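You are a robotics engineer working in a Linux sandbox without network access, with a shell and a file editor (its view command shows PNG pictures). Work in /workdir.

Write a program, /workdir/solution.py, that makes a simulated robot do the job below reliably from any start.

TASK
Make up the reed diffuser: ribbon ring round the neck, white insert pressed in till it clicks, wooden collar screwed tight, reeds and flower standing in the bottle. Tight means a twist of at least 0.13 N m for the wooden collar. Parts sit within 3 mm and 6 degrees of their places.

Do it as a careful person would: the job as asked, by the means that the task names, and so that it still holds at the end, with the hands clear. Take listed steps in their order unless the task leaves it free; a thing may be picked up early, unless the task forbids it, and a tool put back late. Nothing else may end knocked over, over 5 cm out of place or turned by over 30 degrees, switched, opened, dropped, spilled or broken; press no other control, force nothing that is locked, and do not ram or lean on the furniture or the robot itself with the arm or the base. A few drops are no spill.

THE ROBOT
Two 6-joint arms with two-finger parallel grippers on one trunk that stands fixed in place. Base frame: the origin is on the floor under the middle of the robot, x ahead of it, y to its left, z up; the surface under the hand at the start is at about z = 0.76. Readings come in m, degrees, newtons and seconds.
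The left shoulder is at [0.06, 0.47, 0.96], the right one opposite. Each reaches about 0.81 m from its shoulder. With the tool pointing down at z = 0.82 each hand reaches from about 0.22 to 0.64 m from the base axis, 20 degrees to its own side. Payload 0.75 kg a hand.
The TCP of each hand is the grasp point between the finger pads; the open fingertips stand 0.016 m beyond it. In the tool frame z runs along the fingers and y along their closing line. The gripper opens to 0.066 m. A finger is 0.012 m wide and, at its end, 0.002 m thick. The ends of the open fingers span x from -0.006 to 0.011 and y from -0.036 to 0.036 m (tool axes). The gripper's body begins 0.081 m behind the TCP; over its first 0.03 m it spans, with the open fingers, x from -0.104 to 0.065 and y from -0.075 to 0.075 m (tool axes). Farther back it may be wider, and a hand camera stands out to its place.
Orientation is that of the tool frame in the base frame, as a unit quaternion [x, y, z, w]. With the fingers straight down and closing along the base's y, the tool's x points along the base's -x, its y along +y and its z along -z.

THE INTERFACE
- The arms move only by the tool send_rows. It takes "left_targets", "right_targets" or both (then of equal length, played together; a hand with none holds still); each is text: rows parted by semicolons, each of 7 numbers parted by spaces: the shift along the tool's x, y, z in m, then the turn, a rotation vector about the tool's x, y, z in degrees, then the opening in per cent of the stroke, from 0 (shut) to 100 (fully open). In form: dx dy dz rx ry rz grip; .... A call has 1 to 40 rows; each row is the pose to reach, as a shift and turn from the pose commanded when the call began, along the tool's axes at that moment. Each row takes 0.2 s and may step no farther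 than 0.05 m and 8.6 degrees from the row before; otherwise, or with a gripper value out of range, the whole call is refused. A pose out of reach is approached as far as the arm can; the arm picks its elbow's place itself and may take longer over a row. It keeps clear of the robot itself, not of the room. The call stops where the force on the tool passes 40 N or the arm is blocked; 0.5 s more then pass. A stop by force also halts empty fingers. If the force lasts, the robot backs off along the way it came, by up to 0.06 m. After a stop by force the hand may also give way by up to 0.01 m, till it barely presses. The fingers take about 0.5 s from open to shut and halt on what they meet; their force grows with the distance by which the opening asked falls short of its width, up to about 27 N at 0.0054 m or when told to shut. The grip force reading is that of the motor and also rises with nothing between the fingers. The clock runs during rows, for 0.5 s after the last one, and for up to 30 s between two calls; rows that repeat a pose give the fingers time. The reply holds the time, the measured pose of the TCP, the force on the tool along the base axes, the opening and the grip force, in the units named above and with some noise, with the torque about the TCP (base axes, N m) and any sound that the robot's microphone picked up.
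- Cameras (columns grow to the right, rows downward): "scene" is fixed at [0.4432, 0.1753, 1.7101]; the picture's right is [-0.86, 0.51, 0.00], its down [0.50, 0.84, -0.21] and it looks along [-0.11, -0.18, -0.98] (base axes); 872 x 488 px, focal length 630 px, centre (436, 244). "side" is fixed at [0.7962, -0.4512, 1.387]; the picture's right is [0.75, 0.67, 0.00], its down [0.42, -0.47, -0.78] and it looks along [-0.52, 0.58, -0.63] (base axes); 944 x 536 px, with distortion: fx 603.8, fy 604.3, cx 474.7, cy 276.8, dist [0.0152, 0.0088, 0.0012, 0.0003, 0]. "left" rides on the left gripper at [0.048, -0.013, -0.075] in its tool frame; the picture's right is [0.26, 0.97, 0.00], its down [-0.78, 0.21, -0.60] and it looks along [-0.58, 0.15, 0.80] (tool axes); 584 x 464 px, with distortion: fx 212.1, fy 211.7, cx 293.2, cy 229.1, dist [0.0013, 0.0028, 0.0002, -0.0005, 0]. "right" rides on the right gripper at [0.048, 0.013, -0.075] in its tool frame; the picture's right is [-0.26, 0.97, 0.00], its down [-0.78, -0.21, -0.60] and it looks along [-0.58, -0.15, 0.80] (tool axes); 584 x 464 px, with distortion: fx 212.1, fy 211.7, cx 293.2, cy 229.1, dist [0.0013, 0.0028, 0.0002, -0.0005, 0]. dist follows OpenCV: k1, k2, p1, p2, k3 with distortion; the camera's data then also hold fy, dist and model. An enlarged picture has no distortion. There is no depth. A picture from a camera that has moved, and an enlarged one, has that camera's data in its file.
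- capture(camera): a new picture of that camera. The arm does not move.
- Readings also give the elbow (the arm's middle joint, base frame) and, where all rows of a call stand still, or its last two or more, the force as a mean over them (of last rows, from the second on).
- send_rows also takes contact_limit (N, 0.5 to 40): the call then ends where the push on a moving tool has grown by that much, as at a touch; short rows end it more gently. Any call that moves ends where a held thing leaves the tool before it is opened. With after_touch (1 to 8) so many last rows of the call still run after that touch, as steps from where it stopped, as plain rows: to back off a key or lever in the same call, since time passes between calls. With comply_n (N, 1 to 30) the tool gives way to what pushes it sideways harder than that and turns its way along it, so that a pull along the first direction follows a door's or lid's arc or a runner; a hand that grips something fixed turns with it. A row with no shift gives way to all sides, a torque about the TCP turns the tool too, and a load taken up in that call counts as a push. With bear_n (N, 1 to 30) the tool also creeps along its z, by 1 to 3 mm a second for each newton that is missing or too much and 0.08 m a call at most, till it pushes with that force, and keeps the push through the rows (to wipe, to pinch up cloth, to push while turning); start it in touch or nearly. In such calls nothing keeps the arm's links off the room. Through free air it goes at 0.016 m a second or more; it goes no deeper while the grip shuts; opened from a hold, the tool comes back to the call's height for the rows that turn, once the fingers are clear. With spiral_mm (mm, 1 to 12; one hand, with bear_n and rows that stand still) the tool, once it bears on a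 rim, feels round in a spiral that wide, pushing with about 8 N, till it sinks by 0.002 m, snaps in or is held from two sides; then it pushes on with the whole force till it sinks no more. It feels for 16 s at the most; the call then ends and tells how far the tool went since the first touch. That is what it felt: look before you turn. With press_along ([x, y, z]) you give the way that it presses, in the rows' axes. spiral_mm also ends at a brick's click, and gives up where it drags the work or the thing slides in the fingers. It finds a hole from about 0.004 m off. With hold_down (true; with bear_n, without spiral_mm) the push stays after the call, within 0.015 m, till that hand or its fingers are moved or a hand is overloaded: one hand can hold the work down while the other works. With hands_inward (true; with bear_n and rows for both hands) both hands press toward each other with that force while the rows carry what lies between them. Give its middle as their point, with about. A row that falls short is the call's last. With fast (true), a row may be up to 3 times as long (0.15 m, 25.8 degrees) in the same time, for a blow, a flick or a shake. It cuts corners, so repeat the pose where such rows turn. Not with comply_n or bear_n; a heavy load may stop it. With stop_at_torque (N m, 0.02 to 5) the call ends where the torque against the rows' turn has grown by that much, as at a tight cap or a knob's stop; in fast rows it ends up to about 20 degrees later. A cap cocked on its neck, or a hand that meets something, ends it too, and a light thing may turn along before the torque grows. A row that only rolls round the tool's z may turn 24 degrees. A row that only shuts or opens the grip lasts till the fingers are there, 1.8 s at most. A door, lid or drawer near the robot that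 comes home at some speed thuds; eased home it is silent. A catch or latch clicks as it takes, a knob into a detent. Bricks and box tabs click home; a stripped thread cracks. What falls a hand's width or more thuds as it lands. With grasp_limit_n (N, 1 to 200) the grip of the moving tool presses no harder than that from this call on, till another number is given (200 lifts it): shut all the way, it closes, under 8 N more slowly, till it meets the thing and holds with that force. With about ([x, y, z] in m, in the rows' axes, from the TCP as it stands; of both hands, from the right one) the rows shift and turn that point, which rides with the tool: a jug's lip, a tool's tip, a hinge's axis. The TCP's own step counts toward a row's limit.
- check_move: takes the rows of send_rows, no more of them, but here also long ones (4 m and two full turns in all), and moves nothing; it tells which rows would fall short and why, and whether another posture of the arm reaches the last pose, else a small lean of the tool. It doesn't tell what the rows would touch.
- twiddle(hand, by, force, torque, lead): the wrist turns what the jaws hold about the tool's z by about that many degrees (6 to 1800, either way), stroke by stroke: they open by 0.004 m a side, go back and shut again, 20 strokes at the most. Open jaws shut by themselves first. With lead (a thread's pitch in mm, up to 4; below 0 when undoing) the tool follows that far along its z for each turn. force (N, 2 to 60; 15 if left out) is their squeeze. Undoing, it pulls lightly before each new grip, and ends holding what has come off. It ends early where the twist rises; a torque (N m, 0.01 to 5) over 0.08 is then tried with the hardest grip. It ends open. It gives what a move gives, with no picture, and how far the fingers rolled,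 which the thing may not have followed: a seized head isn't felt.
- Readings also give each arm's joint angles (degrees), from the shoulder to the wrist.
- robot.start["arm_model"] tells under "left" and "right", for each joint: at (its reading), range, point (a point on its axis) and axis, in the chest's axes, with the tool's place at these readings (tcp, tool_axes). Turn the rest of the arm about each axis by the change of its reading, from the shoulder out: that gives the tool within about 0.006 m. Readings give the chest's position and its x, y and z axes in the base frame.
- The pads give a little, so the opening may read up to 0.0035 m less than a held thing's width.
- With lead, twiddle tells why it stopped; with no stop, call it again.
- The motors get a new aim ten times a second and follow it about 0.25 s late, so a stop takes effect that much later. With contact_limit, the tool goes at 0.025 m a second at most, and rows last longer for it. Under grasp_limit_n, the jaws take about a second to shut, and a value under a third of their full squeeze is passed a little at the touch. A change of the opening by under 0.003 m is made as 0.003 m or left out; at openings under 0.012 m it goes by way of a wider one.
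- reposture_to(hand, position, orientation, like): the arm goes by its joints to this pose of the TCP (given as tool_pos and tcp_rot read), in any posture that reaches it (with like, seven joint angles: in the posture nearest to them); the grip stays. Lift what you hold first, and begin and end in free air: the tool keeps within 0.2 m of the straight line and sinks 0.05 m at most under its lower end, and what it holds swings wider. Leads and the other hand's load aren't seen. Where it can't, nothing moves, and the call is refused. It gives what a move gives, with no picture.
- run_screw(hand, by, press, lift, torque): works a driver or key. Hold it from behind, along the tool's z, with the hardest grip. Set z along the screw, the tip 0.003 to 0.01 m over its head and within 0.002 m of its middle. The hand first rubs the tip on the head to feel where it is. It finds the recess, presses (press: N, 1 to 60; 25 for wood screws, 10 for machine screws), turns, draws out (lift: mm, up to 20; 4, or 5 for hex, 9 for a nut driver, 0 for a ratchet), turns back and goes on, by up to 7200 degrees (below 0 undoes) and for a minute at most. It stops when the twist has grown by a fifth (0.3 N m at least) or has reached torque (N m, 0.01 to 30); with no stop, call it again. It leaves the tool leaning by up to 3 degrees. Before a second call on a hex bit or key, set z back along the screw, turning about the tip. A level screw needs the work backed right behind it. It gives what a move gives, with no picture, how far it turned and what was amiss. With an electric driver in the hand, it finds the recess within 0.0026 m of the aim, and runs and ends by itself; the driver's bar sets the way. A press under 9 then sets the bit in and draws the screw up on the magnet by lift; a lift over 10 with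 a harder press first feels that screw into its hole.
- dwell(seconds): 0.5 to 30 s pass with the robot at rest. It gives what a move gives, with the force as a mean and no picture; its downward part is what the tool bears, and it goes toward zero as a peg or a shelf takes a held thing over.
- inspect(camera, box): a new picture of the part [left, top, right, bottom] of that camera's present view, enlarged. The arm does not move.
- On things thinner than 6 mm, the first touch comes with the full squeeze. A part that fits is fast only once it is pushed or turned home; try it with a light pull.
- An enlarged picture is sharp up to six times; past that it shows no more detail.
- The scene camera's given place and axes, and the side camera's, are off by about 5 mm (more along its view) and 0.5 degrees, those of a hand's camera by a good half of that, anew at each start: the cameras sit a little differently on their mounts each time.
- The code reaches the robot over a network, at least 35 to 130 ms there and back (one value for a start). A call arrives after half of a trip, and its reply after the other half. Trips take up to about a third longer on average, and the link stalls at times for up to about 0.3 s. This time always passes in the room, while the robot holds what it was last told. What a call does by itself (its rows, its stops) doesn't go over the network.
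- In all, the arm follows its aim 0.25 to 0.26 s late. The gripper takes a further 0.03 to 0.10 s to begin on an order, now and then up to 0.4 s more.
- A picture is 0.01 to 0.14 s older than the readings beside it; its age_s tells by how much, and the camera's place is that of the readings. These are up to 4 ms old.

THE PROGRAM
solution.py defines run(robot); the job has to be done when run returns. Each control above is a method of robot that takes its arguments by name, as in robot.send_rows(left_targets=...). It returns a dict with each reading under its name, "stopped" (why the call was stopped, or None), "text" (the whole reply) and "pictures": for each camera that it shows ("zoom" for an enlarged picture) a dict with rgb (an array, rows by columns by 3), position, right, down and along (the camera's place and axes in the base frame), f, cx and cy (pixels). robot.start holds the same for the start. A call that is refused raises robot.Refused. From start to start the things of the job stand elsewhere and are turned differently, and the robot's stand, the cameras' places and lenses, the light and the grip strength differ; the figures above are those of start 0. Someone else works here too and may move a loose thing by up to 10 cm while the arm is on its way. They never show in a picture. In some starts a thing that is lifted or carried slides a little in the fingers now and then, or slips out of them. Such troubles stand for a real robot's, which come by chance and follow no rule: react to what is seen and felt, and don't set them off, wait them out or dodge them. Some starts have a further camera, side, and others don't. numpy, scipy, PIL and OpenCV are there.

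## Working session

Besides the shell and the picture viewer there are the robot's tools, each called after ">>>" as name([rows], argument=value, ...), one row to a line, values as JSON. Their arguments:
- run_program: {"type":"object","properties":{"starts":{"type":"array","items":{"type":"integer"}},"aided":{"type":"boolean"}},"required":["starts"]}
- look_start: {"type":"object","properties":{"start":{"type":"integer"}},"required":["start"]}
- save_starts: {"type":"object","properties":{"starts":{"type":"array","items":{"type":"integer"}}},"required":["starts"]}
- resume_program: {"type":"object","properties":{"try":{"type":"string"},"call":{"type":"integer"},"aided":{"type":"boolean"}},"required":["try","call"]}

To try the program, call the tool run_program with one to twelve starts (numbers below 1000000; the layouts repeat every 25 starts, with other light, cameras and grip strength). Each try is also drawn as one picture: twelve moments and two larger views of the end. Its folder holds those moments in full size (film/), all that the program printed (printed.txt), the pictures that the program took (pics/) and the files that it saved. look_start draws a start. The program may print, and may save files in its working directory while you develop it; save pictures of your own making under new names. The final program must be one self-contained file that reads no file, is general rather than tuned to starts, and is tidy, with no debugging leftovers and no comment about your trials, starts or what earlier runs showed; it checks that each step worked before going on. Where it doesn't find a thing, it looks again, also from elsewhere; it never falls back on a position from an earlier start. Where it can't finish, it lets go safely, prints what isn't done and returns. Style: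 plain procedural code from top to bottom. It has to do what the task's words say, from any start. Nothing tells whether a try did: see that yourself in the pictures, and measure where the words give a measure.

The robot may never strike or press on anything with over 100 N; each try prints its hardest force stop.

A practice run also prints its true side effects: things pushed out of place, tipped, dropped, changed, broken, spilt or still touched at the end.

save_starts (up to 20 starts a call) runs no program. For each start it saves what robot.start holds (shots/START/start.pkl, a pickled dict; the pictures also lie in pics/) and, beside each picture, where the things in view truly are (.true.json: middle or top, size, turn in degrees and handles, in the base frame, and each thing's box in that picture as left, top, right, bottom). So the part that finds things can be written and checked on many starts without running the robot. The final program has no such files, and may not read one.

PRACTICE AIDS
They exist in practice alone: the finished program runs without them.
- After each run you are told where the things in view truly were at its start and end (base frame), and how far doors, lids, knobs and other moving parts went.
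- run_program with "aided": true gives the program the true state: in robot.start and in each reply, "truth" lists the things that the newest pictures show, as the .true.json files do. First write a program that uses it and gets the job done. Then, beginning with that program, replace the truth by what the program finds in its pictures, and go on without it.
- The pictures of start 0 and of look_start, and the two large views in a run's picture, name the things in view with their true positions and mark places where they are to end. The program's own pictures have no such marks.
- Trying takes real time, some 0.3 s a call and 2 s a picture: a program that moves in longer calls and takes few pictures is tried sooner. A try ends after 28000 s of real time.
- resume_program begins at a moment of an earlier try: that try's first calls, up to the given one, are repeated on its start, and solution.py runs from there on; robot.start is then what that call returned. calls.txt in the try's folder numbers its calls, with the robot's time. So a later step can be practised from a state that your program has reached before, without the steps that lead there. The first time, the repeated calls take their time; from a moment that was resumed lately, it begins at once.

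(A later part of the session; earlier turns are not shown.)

```bash
cd /workdir && cat src/p7_insert.py src/p8_collar.py
```

```text
# ---------------------------------------------------------------- the insert

# The plug has 0.2 mm of play in the bore, less than the arm can aim. Tilted, its low edge goes in first and finds the wall.
TILT, PLUG = 16.0, 0.01003


def low_edge(arm, axes):
    """The point of the tool at the lowest edge of the tilted plug, and the level direction in which that edge lies."""
    up = axes @ arm.load.axes[:, 2]
    return arm.load.place + PLUG * unit(up * up[2] - Z) @ axes, unit(up * [1, 1, 0])


def plan_tilt(cell, arm):
    """How to hold the insert over the bottle, tilted along the fingers' closing line."""
    bearings, cost = waist_bearings(arm, cell.things["bottle"].place)
    level = upright(arm, bearings)
    tilts = spin(np.radians(TILT) * np.vstack([sign * unit(np.cross(Z, level[..., 1])) for sign in (1, -1)]))
    plan = plan_over_neck(cell, arm, tilts @ np.vstack([level, level]), 0.04, np.tile(cost, 2))
    plan.up = plan.axes @ arm.load.axes[:, 2]
    return plan


def aim_at_bore(cell, arm, plan):
    """Bring the plug's low edge just over the bore. Gives the place of the bottle's mouth."""
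    look_at_part(cell, arm, "bottle", 0.015)
    for above, tolerance in ((0.026, 0.002), (0.006, 0.0012), (0.002, 0.0008)):
        if above > 0.002:
            mouth = measure_bottle(cell, arm)
            measure_load(cell, arm)
        axes = swing(plan.axes @ arm.load.axes[:, 2], plan.up) @ plan.axes
        edge, low = low_edge(arm, axes)
        line_up(cell, arm, edge, mouth + 0.0058 * low, axes, tolerance, skew=1.5 if above > 0.002 else 3)
        lower(cell, arm, edge, mouth[2] + above, 0.002)
    return mouth


def tipped(bottle, shift):
    """The bottle, tipped over the edge of its foot so that its mouth has moved by shift."""
    rotation, pivot = spin(np.cross(Z, shift) / MOUTH), bottle.place + STACK["bottle"][0][0] * unit(shift)
    return Record(name="bottle", place=pivot + rotation @ (bottle.place - pivot), axes=rotation @ bottle.axes)


def follows(cell, arm, mouth, shift):
    """Whether the bottle's mouth has come along by a shift, rather than stayed."""
    bottle = Record(name="bottle", place=mouth - MOUTH * Z, axes=np.eye(3))
    view = look(cell, arm, mouth - [0.05 * Z, 0 * Z], 0.035)
    fits = [refit(cell, view, guess, others_than(cell, "bottle"), reach=0.0015, slack=(0.001,) * 3, lean=1.0, edges_of=rim_outline)
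            for guess in (bottle, tipped(bottle, shift))]
    moved = (along(max(fits, key=lambda found: found.count), MOUTH) - mouth) @ unit(shift)
    dbg("   follows", np.round([f.match for f in fits], 2), round(moved * 1000, 1), round(norm(shift) * 1000, 1))  #DBG
    return moved > max(norm(shift) - 0.0025, 0.002)


def hook_into_bore(cell, arm, mouth):
    """Dip the plug's low edge into the bore and draw it sideways. Gives whether that draws the bottle along."""
    edge, low = low_edge(arm, tool_pose(arm)[1])
    dbg_where(cell, arm, "aimed", edge, low, mouth)  #DBG
    for _ in range(3):
        sink(cell, arm, edge, mouth[2] - 0.0026)
        if point_now(arm, edge)[2] < mouth[2] - 0.0017:
            break
    dbg_where(cell, arm, "dip", edge, low, mouth)  #DBG
    if point_now(arm, edge)[2] > mouth[2] - 0.001:
        return False
    swivel(cell, arm, edge, mouth + 0.0165 * low)
    dbg_where(cell, arm, "swept", edge, low, mouth)  #DBG
    return follows(cell, arm, mouth, ((point_now(arm, edge) - mouth) @ low - PLUG) * low)


def right_in_bore(cell, arm, mouth):
    """Turn the hooked insert upright, which sinks it, and let the bottle back onto its foot. Gives whether it is well in."""
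    edge, low = low_edge(arm, tool_pose(arm)[1])
    sink(cell, arm, edge, mouth[2] - 0.002)
    for out in (0.0165,) * 6 + (0.012,):
        wrist_turn(cell, arm, edge, np.radians(2) * np.cross(low, Z), 0.5 * (mouth + out * low - point_now(arm, edge)))
    dbg_where(cell, arm, "turned", edge, low, mouth)  #DBG
    sink(cell, arm, edge, mouth[2] - 0.006)
    swivel(cell, arm, edge, mouth + 0.0105 * low, 0.003)
    dbg_where(cell, arm, "back", edge, low, mouth)  #DBG
    found = fit_load(cell, arm)
    return point_now(arm, edge)[2] < mouth[2] - 0.0042 and not (found.match > 0.8 and angle_between(found.axes[:, 2], Z) > 12)


def set_into_bore(cell, arm):
    """Work the insert into the bottle's bore, and let go."""
    for _ in range(6):
        plan = plan_tilt(cell, arm)
        go_over(cell, arm, plan.joints, 0.055)
        mouth = aim_at_bore(cell, arm, plan)
        if hook_into_bore(cell, arm, mouth) and right_in_bore(cell, arm, mouth):
            break
        lift(cell, arm, 0.045)
        measure_load(cell, arm)
    else:
        raise RuntimeError("the insert doesn't find the bore")
    release(cell, arm, arm.opening + 0.006)
    lift(cell, arm, 0.03)
    set_grip(cell, arm, 0.05)


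def press_insert(cell):
    """Press the insert home with both fingertips on its rim, harder and harder, until it clicks."""
    place_bottle(cell, 0)
    tip, top = FINGERTIP * Z, along(cell.things["insert"], STACK["insert"][-1][2])
    plan = best_plan(best_pose(cell, arm, tip, top, tool_axes(BEARINGS, 0), hand_beads(0.017), bottle_parts(cell)) for arm in cell.arms)
    if plan is None:
        raise RuntimeError("no hand can press on the insert")
    arm = plan.arm
    set_grip(cell, arm, 0.05)
    go_over(cell, arm, plan.joints, 0.045)
    for above, tolerance in ((0.025, 0.002), (0.004, 0.001)):
        found = measure_on_neck(cell, arm, "insert")
        if not found.good:
            raise RuntimeError("the insert doesn't show in the bottle")
        top = along(found, STACK["insert"][-1][2])
        line_up(cell, arm, tip, top, plan.axes, tolerance)
        lower(cell, arm, tip, top[2] + above, 0.003)
    set_grip(cell, arm, 0.017)
    home, start = top[2] - max(found.rise, 0), arm.aim
    goal = landing(arm, exact_joints(arm), tip, home - 0.005)
    for _ in range(30):
        reply = send(cell, arm, list(line(arm.aim, arm.aim + 0.7 * (goal - exact_joints(arm)), 3)[1:]))
        if cell.clicked or reply["stopped"] or abs(arm.force[2]) > 34 or point_now(arm, tip)[2] < home - 0.0045:
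            break
    dbg("   pressed", cell.clicked, arm.force, np.round((point_now(arm, tip) - top) * 1000, 1), np.round(arm.aim - start, 1))  #DBG
    send(cell, arm, list(line(arm.aim, start + RAISE, 9)[1:]))
    lift(cell, arm, 0.04)
    if not cell.clicked:
        raise RuntimeError("the insert hasn't clicked")


# ---------------------------------------------------------------- the collar

HOLD_POINT, SCREW_HEIGHT = 0.005 * Z, 0.126
# Side grasps on the bottle's body, with the camera on top: the tool's lean, and the height of the grasp.
HOLDS = [(70, 0.081), (65, 0.070), (60, 0.058), (55, 0.046)]


def hold_plans(cell, arm, place):
    """The ways in which an arm can hold a bottle that stands at a place, best first.

    The hand comes down short of the bottle and goes in from the side, so that no finger lands on the ring's bow.
    """
    lean, height, bearing = np.array([grasp + (bearing,) for grasp in HOLDS for bearing in np.arange(0, 360, 6)]).T
    axes, hand, short = tool_axes(bearing, lean, 180), hand_beads(STROKE), 0.01 * Z - 0.04 * turn(2, bearing)[..., 0]
    joints, before = [joints_for(arm, place + height[:, None] * Z + shift - axes @ HOLD_POINT, axes) for shift in (0, short)]
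    avoid = obstacles(cell, arm, bottle_parts(cell), other=False)
    bottle = placed(np.vstack([SHAPES["bottle"], beads(line(0.1 * Z, 0.122 * Z, 3), 0.021)]), place, np.eye(3))
    merit = np.minimum(np.minimum(range_left(joints), range_left(before)) / 6, 1)
    for postures in [joints] + [before + rise * RAISE for rise in (0, 3, 6, 9)]:
        able = merit > 0
        room, own = [clearance(arm, postures[able], hand, shape, table=False) for shape in (avoid, bottle)]
        merit[able] = np.min([merit[able], (room - 0.004) / 0.016, (own - 0.001) / 0.004], axis=0)
    return [Record(arm=arm, axes=axes[k], height=height[k], joints=joints[k], before=before[k], short=short[k], merit=merit[k])
            for k in np.argsort(0.1 * np.nan_to_num(awkwardness(joints)) - merit) if merit[k] > 0]


def plan_screwing(cell, place):
    """How one hand can turn the collar of a bottle at a place while the other holds it; None if they can't."""
    hand, best = hand_beads(0.049), None
    for arm in cell.arms:
        axes = tool_axes(BEARINGS, 0)
        joints, merit = merits(cell, arm, 0 * Z, place + SCREW_HEIGHT * Z, axes, hand, bottle_parts(cell))
        order = np.argsort(joints[:, 5] * arm.mirror[5])
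        joints, merit, axes = joints[order], merit[order], axes[order]
        for holder in hold_plans(cell, other_arm(cell, arm), place)[:24] if merit.max() > 0 else ():
            centres, radii = arm_beads(holder.arm, holder.joints[None], hand_beads(0.047))
            gaps = clearance(arm, joints - 0.4 * RAISE, hand, np.c_[centres[0], radii], table=False)
            both = np.minimum(merit, (gaps - 0.001) / 0.006)
            for steps in (4, 6, 8):
                windows = np.lib.stride_tricks.sliding_window_view(both, steps + 1).min(axis=1)
                k = np.argmax(windows)
                score = min(windows[k], holder.merit)
                if score > 0 and (best is None or score + 0.02 * steps > best.score):
                    best = Record(arm=arm, holder=holder, joints=joints[k], axes=axes[k], stroke=15 * steps, score=score + 0.02 * steps)
    return best


def low_way_is_clear(cell, carry, place):
    """Whether the bottle can be carried straight to a place, just above the table."""
    shift = place - cell.things["bottle"].place
    way = placed(SHAPES["bottle"], cell.things["bottle"].place + 0.03 * Z, np.eye(3))[None] + line(0 * shift, shift, 12)[3:, None] @ np.eye(3, 4)
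    way, avoid = way.reshape(-1, 1, 4), obstacles(cell, carry.arm, bottle_parts(cell), other=False)
    return np.min(norm(way[..., :3] - avoid[:, :3]) - way[..., 3] - avoid[:, 3]) > 0.012


def move_bottle(cell, least, distance=0.0):
    """Carry the bottle by its neck to a place that suits the screwing better than least. Gives whether there is one."""
    bottle, options = cell.things["bottle"], []
    for place in free_spots(cell, bottle):
        there = norm(place - bottle.place) > distance and plan_screwing(cell, place)
        carry = there and there.score > least and plan_carry(cell, bottle, place)
        if carry and low_way_is_clear(cell, carry, place):
            options.append((min(there.score, 0.9) + min(carry.score, 1.5) - 2 * norm(place - bottle.place), len(options), carry, place))
            if len(options) >= 8:
                break
    if options:
        _, _, carry, place = max(options)
        dbg("   moving the bottle", np.round(place - bottle.place, 3))  #DBG
        take(cell, "bottle", carry)
        set_down(cell, carry.arm, place)
        dbg_true("bottle")  #DBG
    return bool(options)


def place_bottle(cell, least=0.5):
    """Move the bottle if it stands where one hand can't well hold it while the other turns the collar."""
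    here = plan_screwing(cell, cell.things["bottle"].place)
    dbg("place", here and round(here.score, 2))  #DBG
    if here is None and not move_bottle(cell, 0):
        raise RuntimeError("there is no place to hold the bottle")
    if here and here.score < least:
        move_bottle(cell, here.score + 0.15)


def hold_bottle(cell, holder):
    """Take hold of the bottle's body from the side."""
    arm, bottle = holder.arm, cell.things["bottle"]
    set_grip(cell, arm, STROKE)
    go_over(cell, arm, holder.before, 0.14 - holder.height)
    found = cell.things["collar"]
    view = look(cell, arm, along(found, 0.012), 0.05)
    for reach in (0.008, 0.002):
        found = refit(cell, view, found, reach=reach, slack=(0.006,) * 3, lean=1.0)
    dbg("   side view", round(found.match, 2), np.round((found.place - cell.things["collar"].place) * 1000, 1))  #DBG
    if found.match < 0.45 or norm((found.place - bottle.place)[:2]) > 0.012:
        raise RuntimeError("the bottle isn't where it was")
    place = np.r_[found.place[:2], TABLE + holder.height]
    line_up(cell, arm, HOLD_POINT, place + holder.short, holder.axes, 0.003, skew=1.0)
    if lower(cell, arm, HOLD_POINT, (place + holder.short)[2], 0.003) > 0.008:
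        raise RuntimeError("the hand doesn't get down to the bottle")
    advance(cell, arm, HOLD_POINT, place + 0.003 * Z, holder.axes)
    set_grip(cell, arm, 0)
    dbg("   hold", arm.opening, np.round((point_now(arm, HOLD_POINT) - place) * 1000, 1), round(tool_pose(arm)[1][2, 1] * 57.3, 1))  #DBG
    if not 0.042 < arm.opening < 0.051:
        raise RuntimeError("the hand missed the bottle")


def roll(cell, arm, degrees, step=15):
    """Turn the tool about its z with the last joint alone. Gives the twist against that, in N m."""
    goal = arm.aim + np.eye(6)[5] * degrees * arm.mirror[5]
    reply = send(cell, arm, list(line(arm.aim, goal, int(abs(degrees) / step + 1.99))[1:]))
    if reply["stopped"]:
        raise RuntimeError(f"the {arm.side} hand was {reply['stopped']}")
    return reply[arm.side + "_wrist_torque"][2]


def turn_till_tight(cell, arm, stroke_angle):
    """Turn the collar stroke by stroke, till the twist rises well over what is asked for, and does so again in a new grip."""
    twists, stalled = [0.04] * 3, False
    for _ in range(1200 // stroke_angle):
        set_grip(cell, arm, 0)
        if abs(arm.opening - GRASP["collar"].width + 0.001) > 0.004:
            raise RuntimeError("the hand missed the collar")
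        turned, firm, rise = 0, 0, twists[-1] - 0.04
        while turned < stroke_angle:
            step = 3 if rise > 0.06 or firm else 10
            twists.append(roll(cell, arm, step))
            rise = twists[-1] - min(np.median(twists), 0.12)
            turned, firm = turned + step, firm + step if rise > 0.16 else max(firm - step, 0)
            if rise > 0.21 or firm >= 15:
                break
        cell.screwed += turned
        dbg("   stroke", cell.screwed, np.round(twists[-6:], 2), arm.opening, np.round(tool_pose(arm)[0] * 1000, 1))  #DBG
        stalled, again = rise > 0.21 or firm >= 15, stalled and turned <= 30
        if stalled:
            roll(cell, arm, -1.5)
        if stalled and again:
            if cell.screwed < 500:
                raise RuntimeError("the collar sticks before it is down")
            return
        set_grip(cell, arm, 0.049)
        roll(cell, arm, 1.5 * stalled - turned, 22)
    raise RuntimeError("the collar doesn't get tight")


def screw_collar(cell):
    """Hold the bottle with one hand and screw the collar tight with the other."""
    plan = plan_screwing(cell, cell.things["bottle"].place)
    if plan is None:
        raise RuntimeError("the hands can't both get at the bottle")
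    arm, holder = plan.arm, plan.holder.arm
    dbg("screw", arm.side, np.round(plan.joints), plan.stroke, round(plan.score, 2), plan.holder.height, np.round(plan.holder.joints))  #DBG
    hold_bottle(cell, plan.holder)
    set_grip(cell, arm, 0.054)
    travel(cell, arm, raised(arm, plan.joints, 0.05), margin=0.015)
    base = along(cell.things["bottle"], SEAT["collar"])
    view = look(cell, arm, base + 0.012 * Z, 0.05)
    guesses = spot(view, "collar", table_grid(base[:2] - 0.06, base[:2] + 0.06), base[2])
    found = guesses and refit(cell, view, guesses[0], reach=0.003, slack=(0.004, 0.004, 0.002), lean=2.0)
    if not found or found.match < 0.45 or norm(found.place - base) > 0.015:
        raise RuntimeError("the collar doesn't show on the bottle")
    dbg_compare(found)  #DBG
    line_up(cell, arm, 0 * Z, np.r_[found.place[:2], TABLE + SCREW_HEIGHT], plan.axes, 0.001, skew=1.0)
    if lower(cell, arm, 0 * Z, TABLE + SCREW_HEIGHT) > 0.005:
        raise RuntimeError("the hand doesn't get down to the collar")
    shift_joints(cell, arm, 0.7 * RAISE)  # Too little to lift the hand, but it keeps it from sinking.
    turn_till_tight(cell, arm, plan.stroke)
    set_thing(cell, Record(name="bottle", place=np.r_[tool_pose(arm)[0][:2], TABLE], axes=np.eye(3)))
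    set_grip(cell, arm, 0.052)
    lift(cell, arm, 0.05)
    park(cell, arm)
    set_grip(cell, holder, STROKE)
    lift(cell, holder, 0.165 - plan.holder.height)
    park(cell, holder)
    dbg_true("collar", "bottle")  #DBG
```

```bash
cd /workdir && cat src/p9b_job.py dev/plansim.py
```

```text
# ---------------------------------------------------------------- the job

def make_way(cell, name, goal):
    """Move the neighbour that keeps the hands from a part, if that is a loose one."""
    for key in [key for key in ("flower", "collar", "insert", "bottle") if key in cell.things and key not in [name] + cell.fitted]:
        neighbour = cell.things.pop(key)
        helps = plan_carry(cell, cell.things[name], goal)
        cell.things[key] = neighbour
        if helps and key == "flower":
            return shift_stick(cell, key)
        if helps:
            return move_bottle(cell, 0.3, 0.05) if key == "bottle" else relay(cell, key, goal, 0)


def fetch(cell, name):
    """Get a part into a hand that can hold it over the bottle, by way of the other hand if need be."""
    def plan_now():
        return plan_carry(cell, cell.things[name], along(cell.things["bottle"], MOUTH))

    place_bottle(cell, 0)
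    plan = plan_now()
    if plan is None or plan.score < 1.15:
        relay(cell, name, along(cell.things["bottle"], MOUTH), plan.score if plan else 0)
        plan = plan_now()
    if plan is None:
        make_way(cell, name, along(cell.things["bottle"], MOUTH))
        plan = plan_now()
    if plan is None:
        raise RuntimeError(f"no hand can bring the {name} to the bottle")
    take(cell, name, plan)


def hover_over_bottle(cell):
    """Bring a hand to look down on the bottle's neck."""
    mouth = along(cell.things["bottle"], MOUTH)
    axes = np.vstack([tool_axes(BEARINGS, *lean) for lean in LEANS[:4]])
    plan = best_plan(best_pose(cell, arm, 0 * Z, mouth, axes, hand_beads(STROKE), bottle_parts(cell)) for arm in cell.arms)
    if plan is None:
        raise RuntimeError("no hand gets over the bottle")
    set_grip(cell, plan.arm, STROKE)
    go_over(cell, plan.arm, plan.joints, 0.055)
    return plan.arm


def fit_part(cell, name):
    """Put a round part on the bottle and check it there. One that is neither held nor on the table may be there already."""
    if name in cell.things:
        fetch(cell, name)
    elif holder_of(cell, name) is None:
        arm = hover_over_bottle(cell)
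        if sits_on_neck(cell, arm, name):
            return
        pull_off(cell, arm, name)
    arm = holder_of(cell, name)
    measure_load(cell, arm)
    if name == "insert":
        set_into_bore(cell, arm)
    else:
        slip_over_neck(cell, arm, SHOULDER + 0.002 if name == "ring" else 0.1085)
    if not sits_on_neck(cell, arm, name):
        raise RuntimeError(f"the {name} doesn't sit right on the bottle")


def loose(cell, name):
    return sum(thing.name == name for key, thing in cell.things.items() if key not in cell.fitted) + bool(holder_of(cell, name))


def put_reeds(cell):
    """Stand the reeds in the bottle, till the block is seen to be empty and none is left on the table."""
    while True:
        if not loose(cell, "reed"):
            search(cell, ["block"])
        if not loose(cell, "reed") and cell.fitted.count("reeds") < cell.reeds:
            search(cell, ["reed"])
        if not loose(cell, "reed"):
            return
        put_stick(cell, "reed")


def put_flower(cell):
    if not loose(cell, "flower") and search(cell, ["flower"]):
        raise RuntimeError("the flower isn't to be seen")
    put_stick(cell, "flower")


def back_off(cell, arm):
    """Get a hand clear of its work. It keeps a part that it still holds, but puts the bottle down."""
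    if arm.load and not holding(arm):
        if arm.load.name in BARE:
            let_stick_go(cell, arm)
        arm.load = None
    if arm.load and arm.load.name == "bottle":
        lower(cell, arm, arm.load.place, TABLE - 0.002)
        release(cell, arm, STROKE)
    if arm.load is None:
        set_grip(cell, arm, arm.opening + 0.02)
    lowest = placed(hand_beads(arm.opening, arm.load), *tool_pose(arm))[:, 2].min()
    height = TABLE + (OVER_STICKS if "reeds" in cell.fitted else 0.15) - lowest
    if height > 0:
        lift(cell, arm, height)
    park(cell, arm)


def put_down(cell, arm):
    (lay_down if arm.load.name in BARE else put_aside)(cell, arm)


def recover(cell, afresh):
    """After trouble, clear the hands and find out where everything is now. To start afresh, what is held is put down."""
    for arm in sorted(cell.arms, key=lambda arm: -arm.read_place[2]):
        back_off(cell, arm)
    cell.things.pop("reed", None)
    names = [name for name in ("bottle", "ring", "insert", "collar", "block", "flower") if name not in cell.fitted]
    if "bottle" in search(cell, [name for name in names if not holder_of(cell, name)]):
        raise RuntimeError("the bottle isn't to be seen")
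    for arm in cell.arms:
        if afresh and arm.load:
            put_down(cell, arm)


def persist(cell, step, *arguments):
    """Try a step, and again after each trouble, till ten tries have brought it no farther. Gives whether it was done."""
    troubles = []
    while troubles.count(len(cell.fitted)) < 10:
        attempt = troubles.count(len(cell.fitted))
        cell.variety = min(0.1 * attempt, 0.3)
        try:
            if attempt:
                recover(cell, afresh=attempt % 3 == 2)
            step(cell, *arguments)
            return True
        except (RuntimeError, cell.robot.Refused) as trouble:
            print(f"Trouble: {trouble}.")
            troubles.append(len(cell.fitted))
            dbg("TROUBLE", trouble)  #DBG
            dbg_trouble(cell)  #DBG
    return False


def let_go(cell):
    """Put down what the hands still hold, and take them away."""
    for arm in sorted(cell.arms, key=lambda arm: -arm.read_place[2]):
        try:
            back_off(cell, arm)
            if arm.load:
                put_down(cell, arm)
            park(cell, arm)
        except (RuntimeError, cell.robot.Refused) as trouble:
            print(f"Trouble: {trouble}.")


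STEPS = [("finding the things", get_ready), ("making room round the bottle", place_bottle),
         ("the ring", fit_part, "ring"), ("the insert", fit_part, "insert"), ("pressing the insert in", press_insert),
         ("keeping room round the bottle", place_bottle), ("the collar", fit_part, "collar"), ("tightening the collar", screw_collar),
         ("the reeds", put_reeds), ("the flower", put_flower)]


def run(robot):
    cell = make_cell(robot)
    left = list(STEPS)
    while left and persist(cell, *left[0][1:]):
        left.pop(0)
    let_go(cell)
    undone = [step[0] for step in left]
    if not left and cell.fitted.count("reeds") < cell.reeds:
        undone.append("a reed that was lost from sight and wasn't seen to go into the bottle")
    print("Not done: " + ", ".join(undone) + "." if undone else "The diffuser is made up.")
# offline planning harness: python dev/plansim.py first last  (seed -> layout seed%20)
import os; os.environ['OMP_NUM_THREADS']=os.environ['OPENBLAS_NUM_THREADS']='1'
exec(open('/workdir/dev/tools.py').read())
import time, traceback
cv2.setNumThreads(1)
for n in 'dbg_true dbg_compare dbg_stick dbg_trouble dbg_where dbg_look dbg_fit'.split(): globals()[n]=lambda *a:None
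LOG=[]
def paint(im,v,B,val,grow=0):
    for p,b in zip(project(v,B[:,:3]),B): cv2.circle(im,tuple(np.round(p).astype(int)),int((b[3]+grow)*v.focal[0]/norm(b[:3]-v.eye)+1),val,-1)
def backdrop(s,cell):
    d=[d for d in sorted(glob.glob('/workdir/runs/0[67]*_start*'),reverse=True) if int(d.split('start')[1])%25==s and glob.glob(d+'/cell_s1_*')][0]
    v=load([v for v in views(d.split('/')[-1]) if v.cam=='scene'][0]); m=np.zeros(v.image.shape[:2],'u1')
    paint(m,v,thing_beads([t for k,t in cell.things.items() if k!='bag'])[:-1],255,0.018)
    v.image=cv2.inpaint(np.clip(v.image*170,0,255).astype('u1'),m,9,cv2.INPAINT_TELEA).astype('f4')/170
    v.image=np.where(m[...,None]>0,cv2.GaussianBlur(v.image,(0,0),5),v.image)
    return v
def look(cell,*a):
    v=Record(**vars(cell.back)); v.image=v.image.copy()
    paint(v.image,v,thing_beads([t for k,t in cell.things.items() if k!='bag'])[:-1],(0.4,0.2,0.1)); return v
def put(arm,q): arm.aim=arm.joints=np.array(q,float); arm.read_place,arm.read_axes=links(arm,arm.joints)[2:]
def send(cell,arm,path,**o):
    put(arm,path[-1]); arm.opening=arm.grip/100*STROKE; return {'stopped':None}
def anchor(cell,arm): arm.adrift=False
def holding(arm): return True
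def look_at_part(*a): pass
look_at_stick=measure_load=draw_reed=look_at_part
def search(cell,names):
    for a in cell.arms: park(cell,a)
    for n in names:
        if n in BARE and n in cell.things:
            t=cell.things[n]; d=unit(t.axes[:,2]*[1,1,0]); p=np.r_[t.place[:2],TABLE+0.002]; cell.things[n]=stick_at(n,p,p+0.2*d+0.017*Z*(n=='flower'))
    return []
def mover(cell,name):
    if name in cell.move and name in cell.things:
        cell.move.remove(name); t=cell.things[name]; rest=thing_beads([o for k,o in cell.things.items() if k!=name and k not in cell.fitted and not (name=='block' and isinstance(k,int))])
        for _ in range(200):
            p=t.place+turn(2,cell.rng.uniform(0,360))[:,0]*cell.rng.uniform(0.04,0.1); n=Record(**{**vars(t),'place':p}); B=thing_beads([n])[:-1]
            if (norm(B[:,None,:2]-rest[:,:2])-B[:,3:]-rest[:,3]).min()>0.012 and sample(cell.cloth,((B[:,:2]-table_grid()[0,0,:2])[:,::-1]/GRID)).min()>0.8 and max(norm((p-a.shoulder)[:2]) for a in cell.arms[:1]+cell.arms[1:])<0.95 and p[0]<0.58 and abs(p[1])<0.32:
                set_thing(cell,n); LOG.append('(%s>%.2f,%.2f)'%(name,*p[:2])); return
_take,_ts,_ld=take,take_stick,lay_down
def take(cell,name,plan): LOG.append('T%s%s%d:%.1f'%(name[:2],plan.arm.side[0].upper(),angle_between(plan.axes[:,2],-Z)+.5,plan.score)); _take(cell,name,plan)
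def take_stick(cell,plan): LOG.append('T%s%s:%.1f'%(str(plan.key)[:2],plan.arm.side[0].upper(),plan.score)); _ts(cell,plan)
def done(cell,arm,name):
    arm.load=None; cell.fitted.append(name); set_thing(cell,cell.things['bottle']); set_grip(cell,arm,0.05)
def slip_over_neck(cell,arm,h):
    p=plan_over_neck(cell,arm,upright(arm),STROKE); go_over(cell,arm,p.joints,0.055); done(cell,arm,arm.load.name)
def set_into_bore(cell,arm):
    p=plan_tilt(cell,arm); go_over(cell,arm,p.joints,0.055); done(cell,arm,'insert')
def sits_on_neck(*a): return True
def press_insert(cell):
    place_bottle(cell,0)
    top=along(cell.things['insert'],0.0127)
    p=best_plan(best_pose(cell, arm, FINGERTIP*Z, top, tool_axes(BEARINGS, 0), hand_beads(0.017), bottle_parts(cell)) for arm in cell.arms)
    if p is None: raise RuntimeError('no press')
    go_over(cell,p.arm,p.joints,0.045)
def screw_collar(cell):
    p=plan_screwing(cell,cell.things['bottle'].place)
    if p is None: raise RuntimeError('no screw')
    LOG.append('S%.1f'%p.score); h=p.holder; set_grip(cell,h.arm,STROKE); go_over(cell,h.arm,h.before,0.14-h.height); put(h.arm,h.joints); set_grip(cell,h.arm,0.047)
    set_grip(cell,p.arm,0.054); travel(cell,p.arm,raised(p.arm,p.joints,0.05),margin=0.015); park(cell,p.arm); set_grip(cell,h.arm,STROKE); lift(cell,h.arm,0.165-h.height); park(cell,h.arm)
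def stand_in_bottle(cell,arm):
    name,watcher,hole=arm.load.name,other_arm(cell,arm),along(cell.things['bottle'],IN_HOLE); plan=plan_entry(cell,arm,arm.load)
    if plan.score<0: raise RuntimeError('no entry')
    park(cell,watcher); set_grip(cell,watcher,STROKE); travel(cell,arm,landing(arm,plan.joints,arm.load.place,TABLE+OVER_STICKS+0.02))
    centres,radii=arm_beads(arm,plan.joints+np.array([[-9],[0],[10]])*RAISE,hand_beads(0.01))
    for q in vantages(cell,watcher,line(hole,hole+0.22*Z,12),beads(centres.reshape(-1,3),np.tile(radii,3))): travel(cell,watcher,q,margin=0.04)
    done(cell,arm,'reeds' if name=='reed' else name); park(cell,watcher)
def simulate(seed,upto=99):
    cell=truth_cell(seed%20); cell.back=backdrop(seed%20,cell); cell.robot=Record(Refused=KeyboardInterrupt); rng=cell.rng=np.random.default_rng(seed); LOG.clear()
    cell.cloth=cv2.blur(level_masks(cell.back,table_grid(),TABLE).cloth,(9,9)); cell.reeds=3
    off=np.r_[rng.normal(0,0.003,2),0]
    for t in cell.things.values(): t.place=t.place+off
    for a in cell.arms: put(a,a.joints)
    cell.move=list(rng.choice(['bottle','ring','insert','collar','flower','block'],2,replace=False,p=[.3,.15,.2,.15,.15,.05])); when=rng.choice([1,1,1,2,3,4,8])
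    for k,(t,f,*a) in enumerate(STEPS):
        if k==0: continue
        if k>upto: return cell
        if k==when: mover(cell,'bottle')
        mover(cell,{2:'ring',3:'insert',6:'collar',8:'block',9:'flower'}.get(k))
        if not persist(cell,globals()[f.__name__],*a): LOG.append('FAILED '+t); break
    return cell
if __name__=='__main__' and len(sys.argv)>1:
    _print=print
    def print(s):
        if not LOG or LOG[-1]!='['+s[9:-1]+']': LOG.append('['+s[9:-1]+']')
    for seed in (range(int(sys.argv[1]),int(sys.argv[2])) if sys.argv[1]!='-' else map(int,sys.argv[2:])):
        t=time.process_time()
        try: simulate(seed)
        except Exception: LOG.append('CRASH '+traceback.format_exc()[-600:])
        _print(seed,'%ds'%(time.process_time()-t),' '.join(LOG),flush=True)
```

```bash
cd /workdir && cat src/p3_arm.py
```

```text
# ---------------------------------------------------------------- the arms

UPPER_ARM, FOREARM, HAND = np.array([0.0595, 0, 0.3]), 0.3, 0.1997
STROKE, FINGERTIP = 0.066, 0.016
# The joint ranges in use keep the elbow and the wrist away from their straight positions.
LOWEST, HIGHEST = np.array([-170, -80, 22, -170, 20, -170]), np.array([170, 68, 150, 170, 118, 170])
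RAISE = np.array([0, -1.0, 0, 0, 0, 0])
# An arm's errors, by their usual size: joint offsets, lean and shift of its foot, shift and turn of its camera.
ARM_ERRORS = np.array([2.0, 1.2, 1.2, 3.0, 2.0, 2.5] + [0.008] * 2 + [0.003] * 3 + [0.0025] * 3 + [0.005] * 3)
NO_ERRORS = 0 * ARM_ERRORS


def make_arm(start, side):
    sign = 1 if side == "right" else -1
    arm = Record(side=side, mirror=np.array([sign, 1, 1, sign, 1, sign]), errors=NO_ERRORS.copy(),
                 shoulder=np.array([0.06, -0.47 * sign, 0.96]), grip=100.0, load=None, adrift=True, tips=None, misses=0, mouths=[])
    take_readings(arm, start)
    eye, axes = camera_frame(start["pictures"][side])
    arm.mount = (eye - arm.read_place) @ arm.read_axes, arm.read_axes.T @ axes
    arm.aim = arm.joints
    return arm


def camera_frame(picture):
    axes = np.stack([picture["right"], picture["down"], picture["along"]], axis=1)
    return np.asarray(picture["position"]), Rotation.from_matrix(axes).as_matrix()


def take_readings(arm, reply):
    arm.joints = np.delete(reply[arm.side + "_joint angles"], 2)
    arm.read_place = np.array(reply[arm.side + "_tool_pos"])
    arm.read_axes = Rotation.from_quat(reply[arm.side + "_tcp_rot"]).as_matrix()
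    arm.opening = reply[arm.side + "_opening"]
    arm.force = np.array(reply[arm.side + "_wrist_force"])


def links(arm, joints, errors=None):
    """Elbow, wrist, TCP and tool axes for joint readings, with the arm's known errors."""
    errors = arm.errors if errors is None else errors
    q = np.moveaxis((joints + errors[:6]) * arm.mirror, -1, 0)
    foot = spin([errors[6], errors[7], 0]) @ turn(2, q[0])
    fore = foot @ turn(1, q[1] + q[2])
    axes = fore @ turn(2, q[3]) @ turn(1, q[4]) @ turn(2, q[5])
    elbow = arm.shoulder + errors[8:11] + foot @ turn(1, q[1]) @ UPPER_ARM
    wrist = elbow + FOREARM * fore[..., 2]
    return elbow, wrist, wrist + HAND * axes[..., 2], axes


def joints_for(arm, place, axes):
    """Joint readings that put the tool truly at these poses; nan where they are out of reach."""
    lean = spin([arm.errors[6], arm.errors[7], 0])
    wrist = (place - HAND * axes[..., 2] - arm.shoulder - arm.errors[8:11]) @ lean
    upper, crook = norm(UPPER_ARM), np.degrees(np.arctan2(UPPER_ARM[0], UPPER_ARM[2]))
    cosine = (norm(wrist) ** 2 - upper ** 2 - FOREARM ** 2) / (2 * upper * FOREARM)
    bend = np.arccos(np.where(np.abs(cosine) < 1, cosine, np.nan))
    rise = np.arctan2(norm(wrist[..., :2]), wrist[..., 2]) - np.arctan2(FOREARM * np.sin(bend), upper + FOREARM * cosine)
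    q0, q1, q2 = heading(wrist), np.degrees(rise) - crook, np.degrees(bend) + crook
    m = np.swapaxes(lean @ turn(2, q0) @ turn(1, q1 + q2), -1, -2) @ axes
    hand = np.degrees([np.arctan2(m[..., 1, 2], m[..., 0, 2]), np.arccos(np.clip(m[..., 2, 2], -1, 1)),
                       np.arctan2(m[..., 2, 1], -m[..., 2, 0])])
    return np.stack([q0, q1, q2, *hand], axis=-1) * arm.mirror - arm.errors[:6]


def range_left(joints):
    """Degrees to the nearest end of a joint's range; below 0 where a posture can't be taken."""
    return np.nan_to_num(np.minimum(joints - LOWEST, HIGHEST - joints).min(axis=-1), nan=-99)


def tool_axes(bearing, lean, roll=0.0):
    """Tool axes with the fingers down, then leaning toward a bearing; at roll 180 the camera is on top."""
    return turn(2, bearing) @ turn(1, 180 - np.asarray(lean, float)) @ turn(2, roll)


def true_frame(arm, joints, place, axes, errors):
    """Where a frame that rides on the tool truly is, when it reads as place and axes."""
    read_place, read_axes = links(arm, joints, NO_ERRORS)[2:]
    true_place, true_axes = links(arm, joints, errors)[2:]
    change = true_axes @ np.swapaxes(read_axes, -1, -2)
    return true_place + (change @ (place - read_place)[..., None])[..., 0], change @ axes


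def tool_pose(arm):
    return true_frame(arm, arm.joints, arm.read_place, arm.read_axes, arm.errors)


def camera_on_tool(arm, place, axes, errors):
    return place + axes @ (arm.mount[0] + errors[11:14]), axes @ spin(errors[14:17]) @ arm.mount[1]


def exact_joints(arm):
    """The joint readings, refined by the finer reading of the tool's pose."""
    joints = joints_for(arm, *tool_pose(arm))
    return joints if np.all(np.abs(joints - arm.joints) < 1) else arm.joints


def carried(arm, pose=None):
    """The thing in a hand, in the base frame."""
    place, axes = pose or tool_pose(arm)
    return Record(name=arm.load.name, place=place + axes @ arm.load.place, axes=axes @ arm.load.axes)


def hold(arm, thing):
    place, axes = tool_pose(arm)
    arm.load = Record(name=thing.name, place=(thing.place - place) @ axes, axes=axes.T @ thing.axes)


# ---------------------------------------------------------------- moving

def note_reply(cell, arm, reply):
    """Take a reply's readings. A stop leaves the commanded pose unknown."""
    for each in cell.arms:
        take_readings(each, reply)
    cell.clicked |= "snap" in reply["text"] or "click" in reply["text"]
    if reply["stopped"]:
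        arm.aim, arm.adrift = arm.joints, True
    dbg_reply(cell, arm, reply)  #DBG
    return reply


def send(cell, arm, path, **options):
    """Play a list of joint postures, one for each row."""
    for first in range(0, len(path), 40):
        part = np.array(path[first:first + 40], float)
        origin, frame = links(arm, arm.aim, NO_ERRORS)[2:]
        places, axes = links(arm, part, NO_ERRORS)[2:]
        rows = np.c_[(places - origin) @ frame, Rotation.from_matrix(frame.T @ axes).as_rotvec(degrees=True),
                     np.full(len(part), arm.grip)]
        text = ";".join(" ".join(f"{value:.6f}" for value in row) for row in rows)
        reply = cell.robot.send_rows(**{arm.side + "_targets": text}, **options)
        arm.aim = part[-1]
        if note_reply(cell, arm, reply)["stopped"]:
            break
    return reply


def paced(arm, corners, pace=1.0):
    """Rows along a joint path that ease in and out at each corner."""
    rows = []
    for a, b in zip(corners, corners[1:]):
        fine = line(a, b, 60)
        places, axes = links(arm, fine, NO_ERRORS)[2:]
        turns = np.degrees(Rotation.from_matrix(np.swapaxes(axes[:-1], 1, 2) @ axes[1:]).magnitude())
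        effort = np.max([norm(np.diff(places, axis=0)) / 0.042, turns / 8, np.abs(np.diff(fine, axis=0)).max(1) / 10], 0)
        effort = np.r_[0, np.cumsum(effort + 1e-9)] / pace
        speeds = np.array([0.4])
        while speeds.sum() < effort[-1]:
            count = np.arange(1, len(speeds) + 2)
            speeds = np.minimum(1, 0.4 * np.minimum(count, count[::-1]))
        shares = np.interp(np.cumsum(speeds) / speeds.sum() * effort[-1], effort, np.linspace(0, 1, 60))
        rows += [a + share * (b - a) for share in shares]
    return rows


def follow(cell, arm, path, **options):
    reply = send(cell, arm, path, **options)
    if reply["stopped"]:
        raise RuntimeError(f"the {arm.side} hand was {reply['stopped']}")


def shift_joints(cell, arm, change, pace=0.6):
    follow(cell, arm, paced(arm, [arm.aim, arm.aim + change], pace))


def slide(cell, arm, shift, step=0.012):
    """Shift the commanded pose along a straight line, as far as it is in reach."""
    place, axes = links(arm, arm.aim)[2:]
    path = joints_for(arm, line(place, place + shift, int(norm(shift) / step) + 2)[1:], axes)
    path = path[np.cumprod(range_left(path) > -4, dtype=bool)]
    if len(path):
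        follow(cell, arm, path)


def anchor(cell, arm):
    """Give the arm an absolute command in free air, so that its commanded pose is known again."""
    place, axes = links(arm, arm.aim, NO_ERRORS)[2:]
    try:
        reply = cell.robot.reposture_to(hand=arm.side, position=place.tolist(), like=np.insert(arm.aim, 2, 0).tolist(),
                                        orientation=Rotation.from_matrix(axes).as_quat().tolist())
    except cell.robot.Refused:
        return
    arm.adrift = False
    note_reply(cell, arm, reply)


def set_grip(cell, arm, width, force=200):
    arm.grip = float(np.clip(100 * width / STROKE, 0, 100))
    send(cell, arm, [arm.aim], grasp_limit_n=force)


def landing(arm, joints, point, height):
    """The posture in which the shoulder alone has brought a point of the tool to a height."""
    for _ in range(4):
        places, axes = links(arm, np.array([joints, joints + RAISE]))[2:]
        here, above = (places + axes @ point)[:, 2]
        joints = joints + RAISE * (height - here) / (above - here)
    return joints


def point_at(arm, joints, point):
    place, axes = links(arm, joints)[2:]
    return place + axes @ point


def point_now(arm, point):
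    return point_at(arm, exact_joints(arm), point)


def stroke(cell, arm, change, moving):
    """Correct some joints by backing them off and bringing them in from the same side as always.

    Friction makes small moves erratic, but a stroke of a few degrees always ends equally short.
    """
    back = np.array([2.0, 2.5, 3.5, 2.0, 2.0, 2.0]) * moving
    heights = links(arm, arm.aim + np.eye(6))[2][:, 2] - links(arm, arm.aim)[2][2]
    back *= np.where(heights > 0.0005, 1, -1)
    goal = arm.aim + change
    out = paced(arm, [arm.aim, goal + back], 2.0 if np.abs(change).max() < 1 and moving[1] == 0 else 1.0)
    follow(cell, arm, out + out[-1:] + ([goal + back / 2] if moving[:3].any() else []) + [goal])


def line_up(cell, arm, point, place, axes, tolerance, skew=1.5):
    """Set the joints so that lowering the shoulder alone brings the tool to axes and its point to place."""
    goal, hover = joints_for(arm, place - axes @ point, axes), point_now(arm, point)[2]
    if range_left(goal) < -6:
        raise RuntimeError(f"the {arm.side} hand can't reach far enough")
    for attempt in range(30):
        now = exact_joints(arm)
        joints = landing(arm, now, point, place[2])
        miss = place - point_at(arm, joints, point)
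        twist = np.degrees(Rotation.from_matrix(axes @ links(arm, joints)[3].T).as_rotvec())
        askew = norm(twist * [1, 1, 0.3]) > skew * (1 + attempt / 10)
        dbg("   line_up", np.round(miss * 1000, 1), np.round(twist, 1))  #DBG
        if norm(miss) < tolerance * (1 + attempt / 30) and not askew:
            return
        if askew or norm(miss) > 0.004:
            moving = np.array([1, 0, 1, 1, 1, 1])
            after = now + (goal - joints) * moving
            if point_at(arm, after, point)[2] < hover - 0.002:
                after, moving[1] = landing(arm, after, point, hover), 1
            stroke(cell, arm, after - now, moving)
        else:
            used = np.eye(6)[[1, 3, 4]]
            slopes = point_at(arm, joints + used, point) - point_at(arm, joints, point)
            change = np.linalg.solve(slopes @ slopes.T + 1e-7 * np.eye(3), slopes @ miss) @ used
            moving = np.array([0, 0, 0, 1, 1, 0])
            stroke(cell, arm, change * moving * (0.4 + 0.6 * ramp(norm(miss), 0.001, 0.003)), moving)
    raise RuntimeError(f"the {arm.side} hand doesn't settle")


def lower(cell, arm, point, height, slack=0.0015):
    """Lower a point of the tool to a height with the shoulder alone, which keeps it on a true arc.

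    The shoulder sags below its aim by the same angle all the way, until something bears the hand;
    then it eases off. Gives by how much the point has stayed too high.
    """
    joints = exact_joints(arm)
    free = (joints - arm.aim)[1] - 1.5
    for _ in range(25):
        here = point_at(arm, joints, point)[2]
        if here < height + slack:
            break
        drop = max(0.9 * (here - height) - 0.005, min(0.7 * (here - height), 0.004), 0.0015)
        change = landing(arm, joints, point, here - drop) - joints
        shift_joints(cell, arm, change, 0.4)
        before, joints = joints, exact_joints(arm)
        sag = (joints - arm.aim)[1]
        if (joints - before)[1] > 0.6 * change[1]:
            free = max(free, sag)
        if sag < free - 1.2:
            dbg("   borne", round(free, 2), round(sag, 2), round((point_at(arm, joints, point)[2] - height) * 1000, 1))  #DBG
            shift_joints(cell, arm, RAISE * (free - sag + 0.2))
            break
    return point_at(arm, joints, point)[2] - height


def trail(arm, point):
    """How far a point of the tool is above where it is commanded."""
    return point_now(arm, point)[2] - point_at(arm, arm.aim, point)[2]


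def shift_aim(cell, arm, point, rise):
    follow(cell, arm, [landing(arm, arm.aim, point, point_at(arm, arm.aim, point)[2] + rise)] * 2)


def sink(cell, arm, point, height):
    """Lower a point of the tool by its last millimetres, pressing with a few newtons at most on what it meets."""
    free = trail(arm, point)
    while point_now(arm, point)[2] > height + 0.0004 and trail(arm, point) < free + 0.0035:
        shift_aim(cell, arm, point, -np.clip(0.5 * (point_now(arm, point)[2] - height), 0.0009, 0.0018))
        dbg("   creep", np.round((point_now(arm, point)[2] - height) * 1000, 1))  #DBG
    shift_aim(cell, arm, point, max(trail(arm, point) - free, 0) + 0.001)


def feel_down(cell, arm, point, height, step):
    """Lower a point of the tool in short steps. Gives whether it got to the height without being borne on the way."""
    free = [trail(arm, point)]
    while point_now(arm, point)[2] > height + step / 2:
        before = point_now(arm, point)[2]
        shift_aim(cell, arm, point, -step)
        dbg("   feel", np.round(1000 * np.array([point_now(arm, point)[2] - TABLE, trail(arm, point), np.median(free)]), 1), arm.force[2])  #DBG
        if trail(arm, point) > np.median(free) + 0.005 + step:
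            return False
        if point_now(arm, point)[2] < before - 0.6 * step:
            free.append(trail(arm, point))
    return True


def swivel(cell, arm, point, place, tolerance=0.002):
    """Bring a point of the tool toward a place with the waist alone, which leaves its height as it is."""
    way = unit(point_at(arm, arm.joints + np.eye(6)[0], point) - point_at(arm, arm.joints, point))
    for _ in range(4):
        miss = (place - point_now(arm, point)) @ way
        if abs(miss) < tolerance:
            break
        degrees = np.degrees(miss / norm((place - arm.shoulder)[:2]))
        follow(cell, arm, list(line(arm.aim, arm.aim + np.eye(6)[0] * degrees, 7)[1:]))


def wrist_turn(cell, arm, point, rotation, shift):
    """Turn the tool about one of its points and shift that sideways, with the waist and the wrist. Its height follows."""
    joints, used = exact_joints(arm), 0.1 * np.eye(6)[[0, 3, 4, 5]]
    moves = (point_at(arm, joints + used, point) - point_at(arm, joints, point))[:, :2]
    turns = Rotation.from_matrix(links(arm, joints + used)[3] @ links(arm, joints)[3].T).as_rotvec()
    weights = np.array([1, 1, 0.03, 0.03, 0.01])
    change = np.linalg.lstsq((np.c_[moves, turns] * weights).T, np.r_[shift[:2], rotation] * weights, rcond=None)[0] @ used
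    follow(cell, arm, list(line(arm.aim, arm.aim + change, 6)[1:]))


def advance(cell, arm, point, place, axes):
    """Bring a point of the tool straight to a place, in short steps that each make up for the last one's miss."""
    for stop in list(line(point_now(arm, point), place, 7)[1:]) + [place]:
        change = joints_for(arm, stop - axes @ point, axes) - exact_joints(arm)
        if not np.all(np.abs(change) < 15):
            raise RuntimeError(f"the {arm.side} hand can't reach far enough")
        follow(cell, arm, list(line(arm.aim, arm.aim + change, 3)[1:]))
        dbg("   advance", np.round((point_now(arm, point) - stop) * 1000, 1), np.round(Rotation.from_matrix(tool_pose(arm)[1] @ axes.T).as_rotvec(degrees=True), 1))  #DBG


def raised(arm, joints, height):
    """The posture in which the shoulder alone has lifted the TCP by a height."""
    return landing(arm, joints, 0 * Z, links(arm, joints)[2][2] + height)


def lift(cell, arm, height):
    joints = exact_joints(arm)
    shift_joints(cell, arm, raised(arm, joints, height + 0.015) - joints, 0.6)
```

```bash
cd /workdir && cat v/t17.py; (python dev/plansim.py - 19 39 59 > v/o1.txt 2>&1 &) ; python dev/plansim.py - 64 72 99 111 > v/o2.txt 2>&1; sleep 5; cat v/o1.txt v/o2.txt | cut -c1-600
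```

```text
import sys; seed,upto,name=int(sys.argv[1]),int(sys.argv[2]),sys.argv[3]; sys.argv=sys.argv[:1]
exec(open('/workdir/dev/plansim.py').read())
_p=persist
def persist(cell,f,*a):
    if a and a[0]==name or f.__name__==name: raise SystemExit(cell)
    return _p(cell,f,*a)
try: simulate(seed)
except SystemExit as e: cell=e.code
print(LOG); print({k:np.round(t.place[:2],3) for k,t in cell.things.items()})
v=look(cell); im=np.clip(v.image[:,:,::-1]*190,0,255).astype('u1').copy(); thing=cell.things[name]
for p in project(v,free_spots(cell,thing)): cv2.circle(im,tuple(np.round(p).astype(int)),2,(0,0,255),-1)
cv2.imwrite('/workdir/v/a.png',im[:,330:780])
g=GRASP[name]
for arm in cell.arms:
  for lean,roll in LEANS+[(60,180),(70,180)]:
    j,m=merits(cell,arm,grip_point(name,lean),thing.place+g.height*Z,tool_axes(BEARINGS,lean,roll),hand_beads(g.width+0.012),(name,))
    r=range_left(j)>0
    if r.any(): print(arm.side,lean,roll,r.sum(),np.round(m[r].max(),2))
19 20s (bottle>0.58,-0.07) TboR30:1.6 [the right arm finds no clear path] TboR30:1.6 TriR0:2.0 TriL0:1.9 (insert>0.51,-0.04) TinR10:1.3 TinL0:1.9 TcoL20:1.7 S1.0 T0R:1.9 T1R:1.9 T2R:1.9 TflR:1.8
39 14s TboL40:1.7 [the left arm finds no clear path] TboL40:1.6 (ring>0.42,-0.30) TriR0:2.0 TriL0:1.9 TinL50:0.2 TinL0:1.9 (bottle>0.53,0.12) TboL0:1.8 TcoL10:1.7 S1.0 T0R:1.9 T1R:1.9 T2R:1.9 TflR:1.8
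64 15s (bottle>0.57,0.14) (ring>0.29,0.20) TboL10:1.7 [the left arm finds no clear path] TboL10:1.7 [the left arm finds no clear path] TboL10:1.7 [the left arm finds no clear path] TboL10:1.7 [the left arm finds no clear path] TboL10:1.7 TriL0:1.6 TinL0:2.0 TcoR20:1.7 S1.0 T0R:1.9 T2R:1.9 T1R:1.9 TflL:1.8
72 21s TriR0:1.8 (bottle>0.33,0.13) TboL0:2.0 [the left arm finds no clear path] TboL0:2.0 [the left arm finds no clear path] TboL0:2.0 [the left arm finds no clear path] TboL0:2.0 [the left arm finds no clear path] TboL0:1.9 [the left arm finds no clear path] TboL0:2.0 [the left arm finds no clear path] TboL0:2.0 [the left arm finds no clear path] TboL0:2.0 [the left arm finds no clear path] TboL0:2.0 [the left arm finds no clear path] TboL0:2.0 [the left arm finds no clear path] FAILED the insert
99 19s TboL40:1.7 [the left arm finds no clear path] TboL40:1.7 [the left arm finds no clear path] TboL40:1.6 TriR0:2.0 TriL0:1.9 (insert>0.48,0.01) TinR20:0.5 TinL0:1.9 TcoL20:1.7 S1.0 (block>0.36,-0.18) T0R:1.9 T1R:1.9 T2R:1.9 TflR:1.8
111 2s TboL10:1.9 TriL10:1.9 (insert>0.36,0.11) TinL10:2.0 [no press] FAILED pressing the insert in
```

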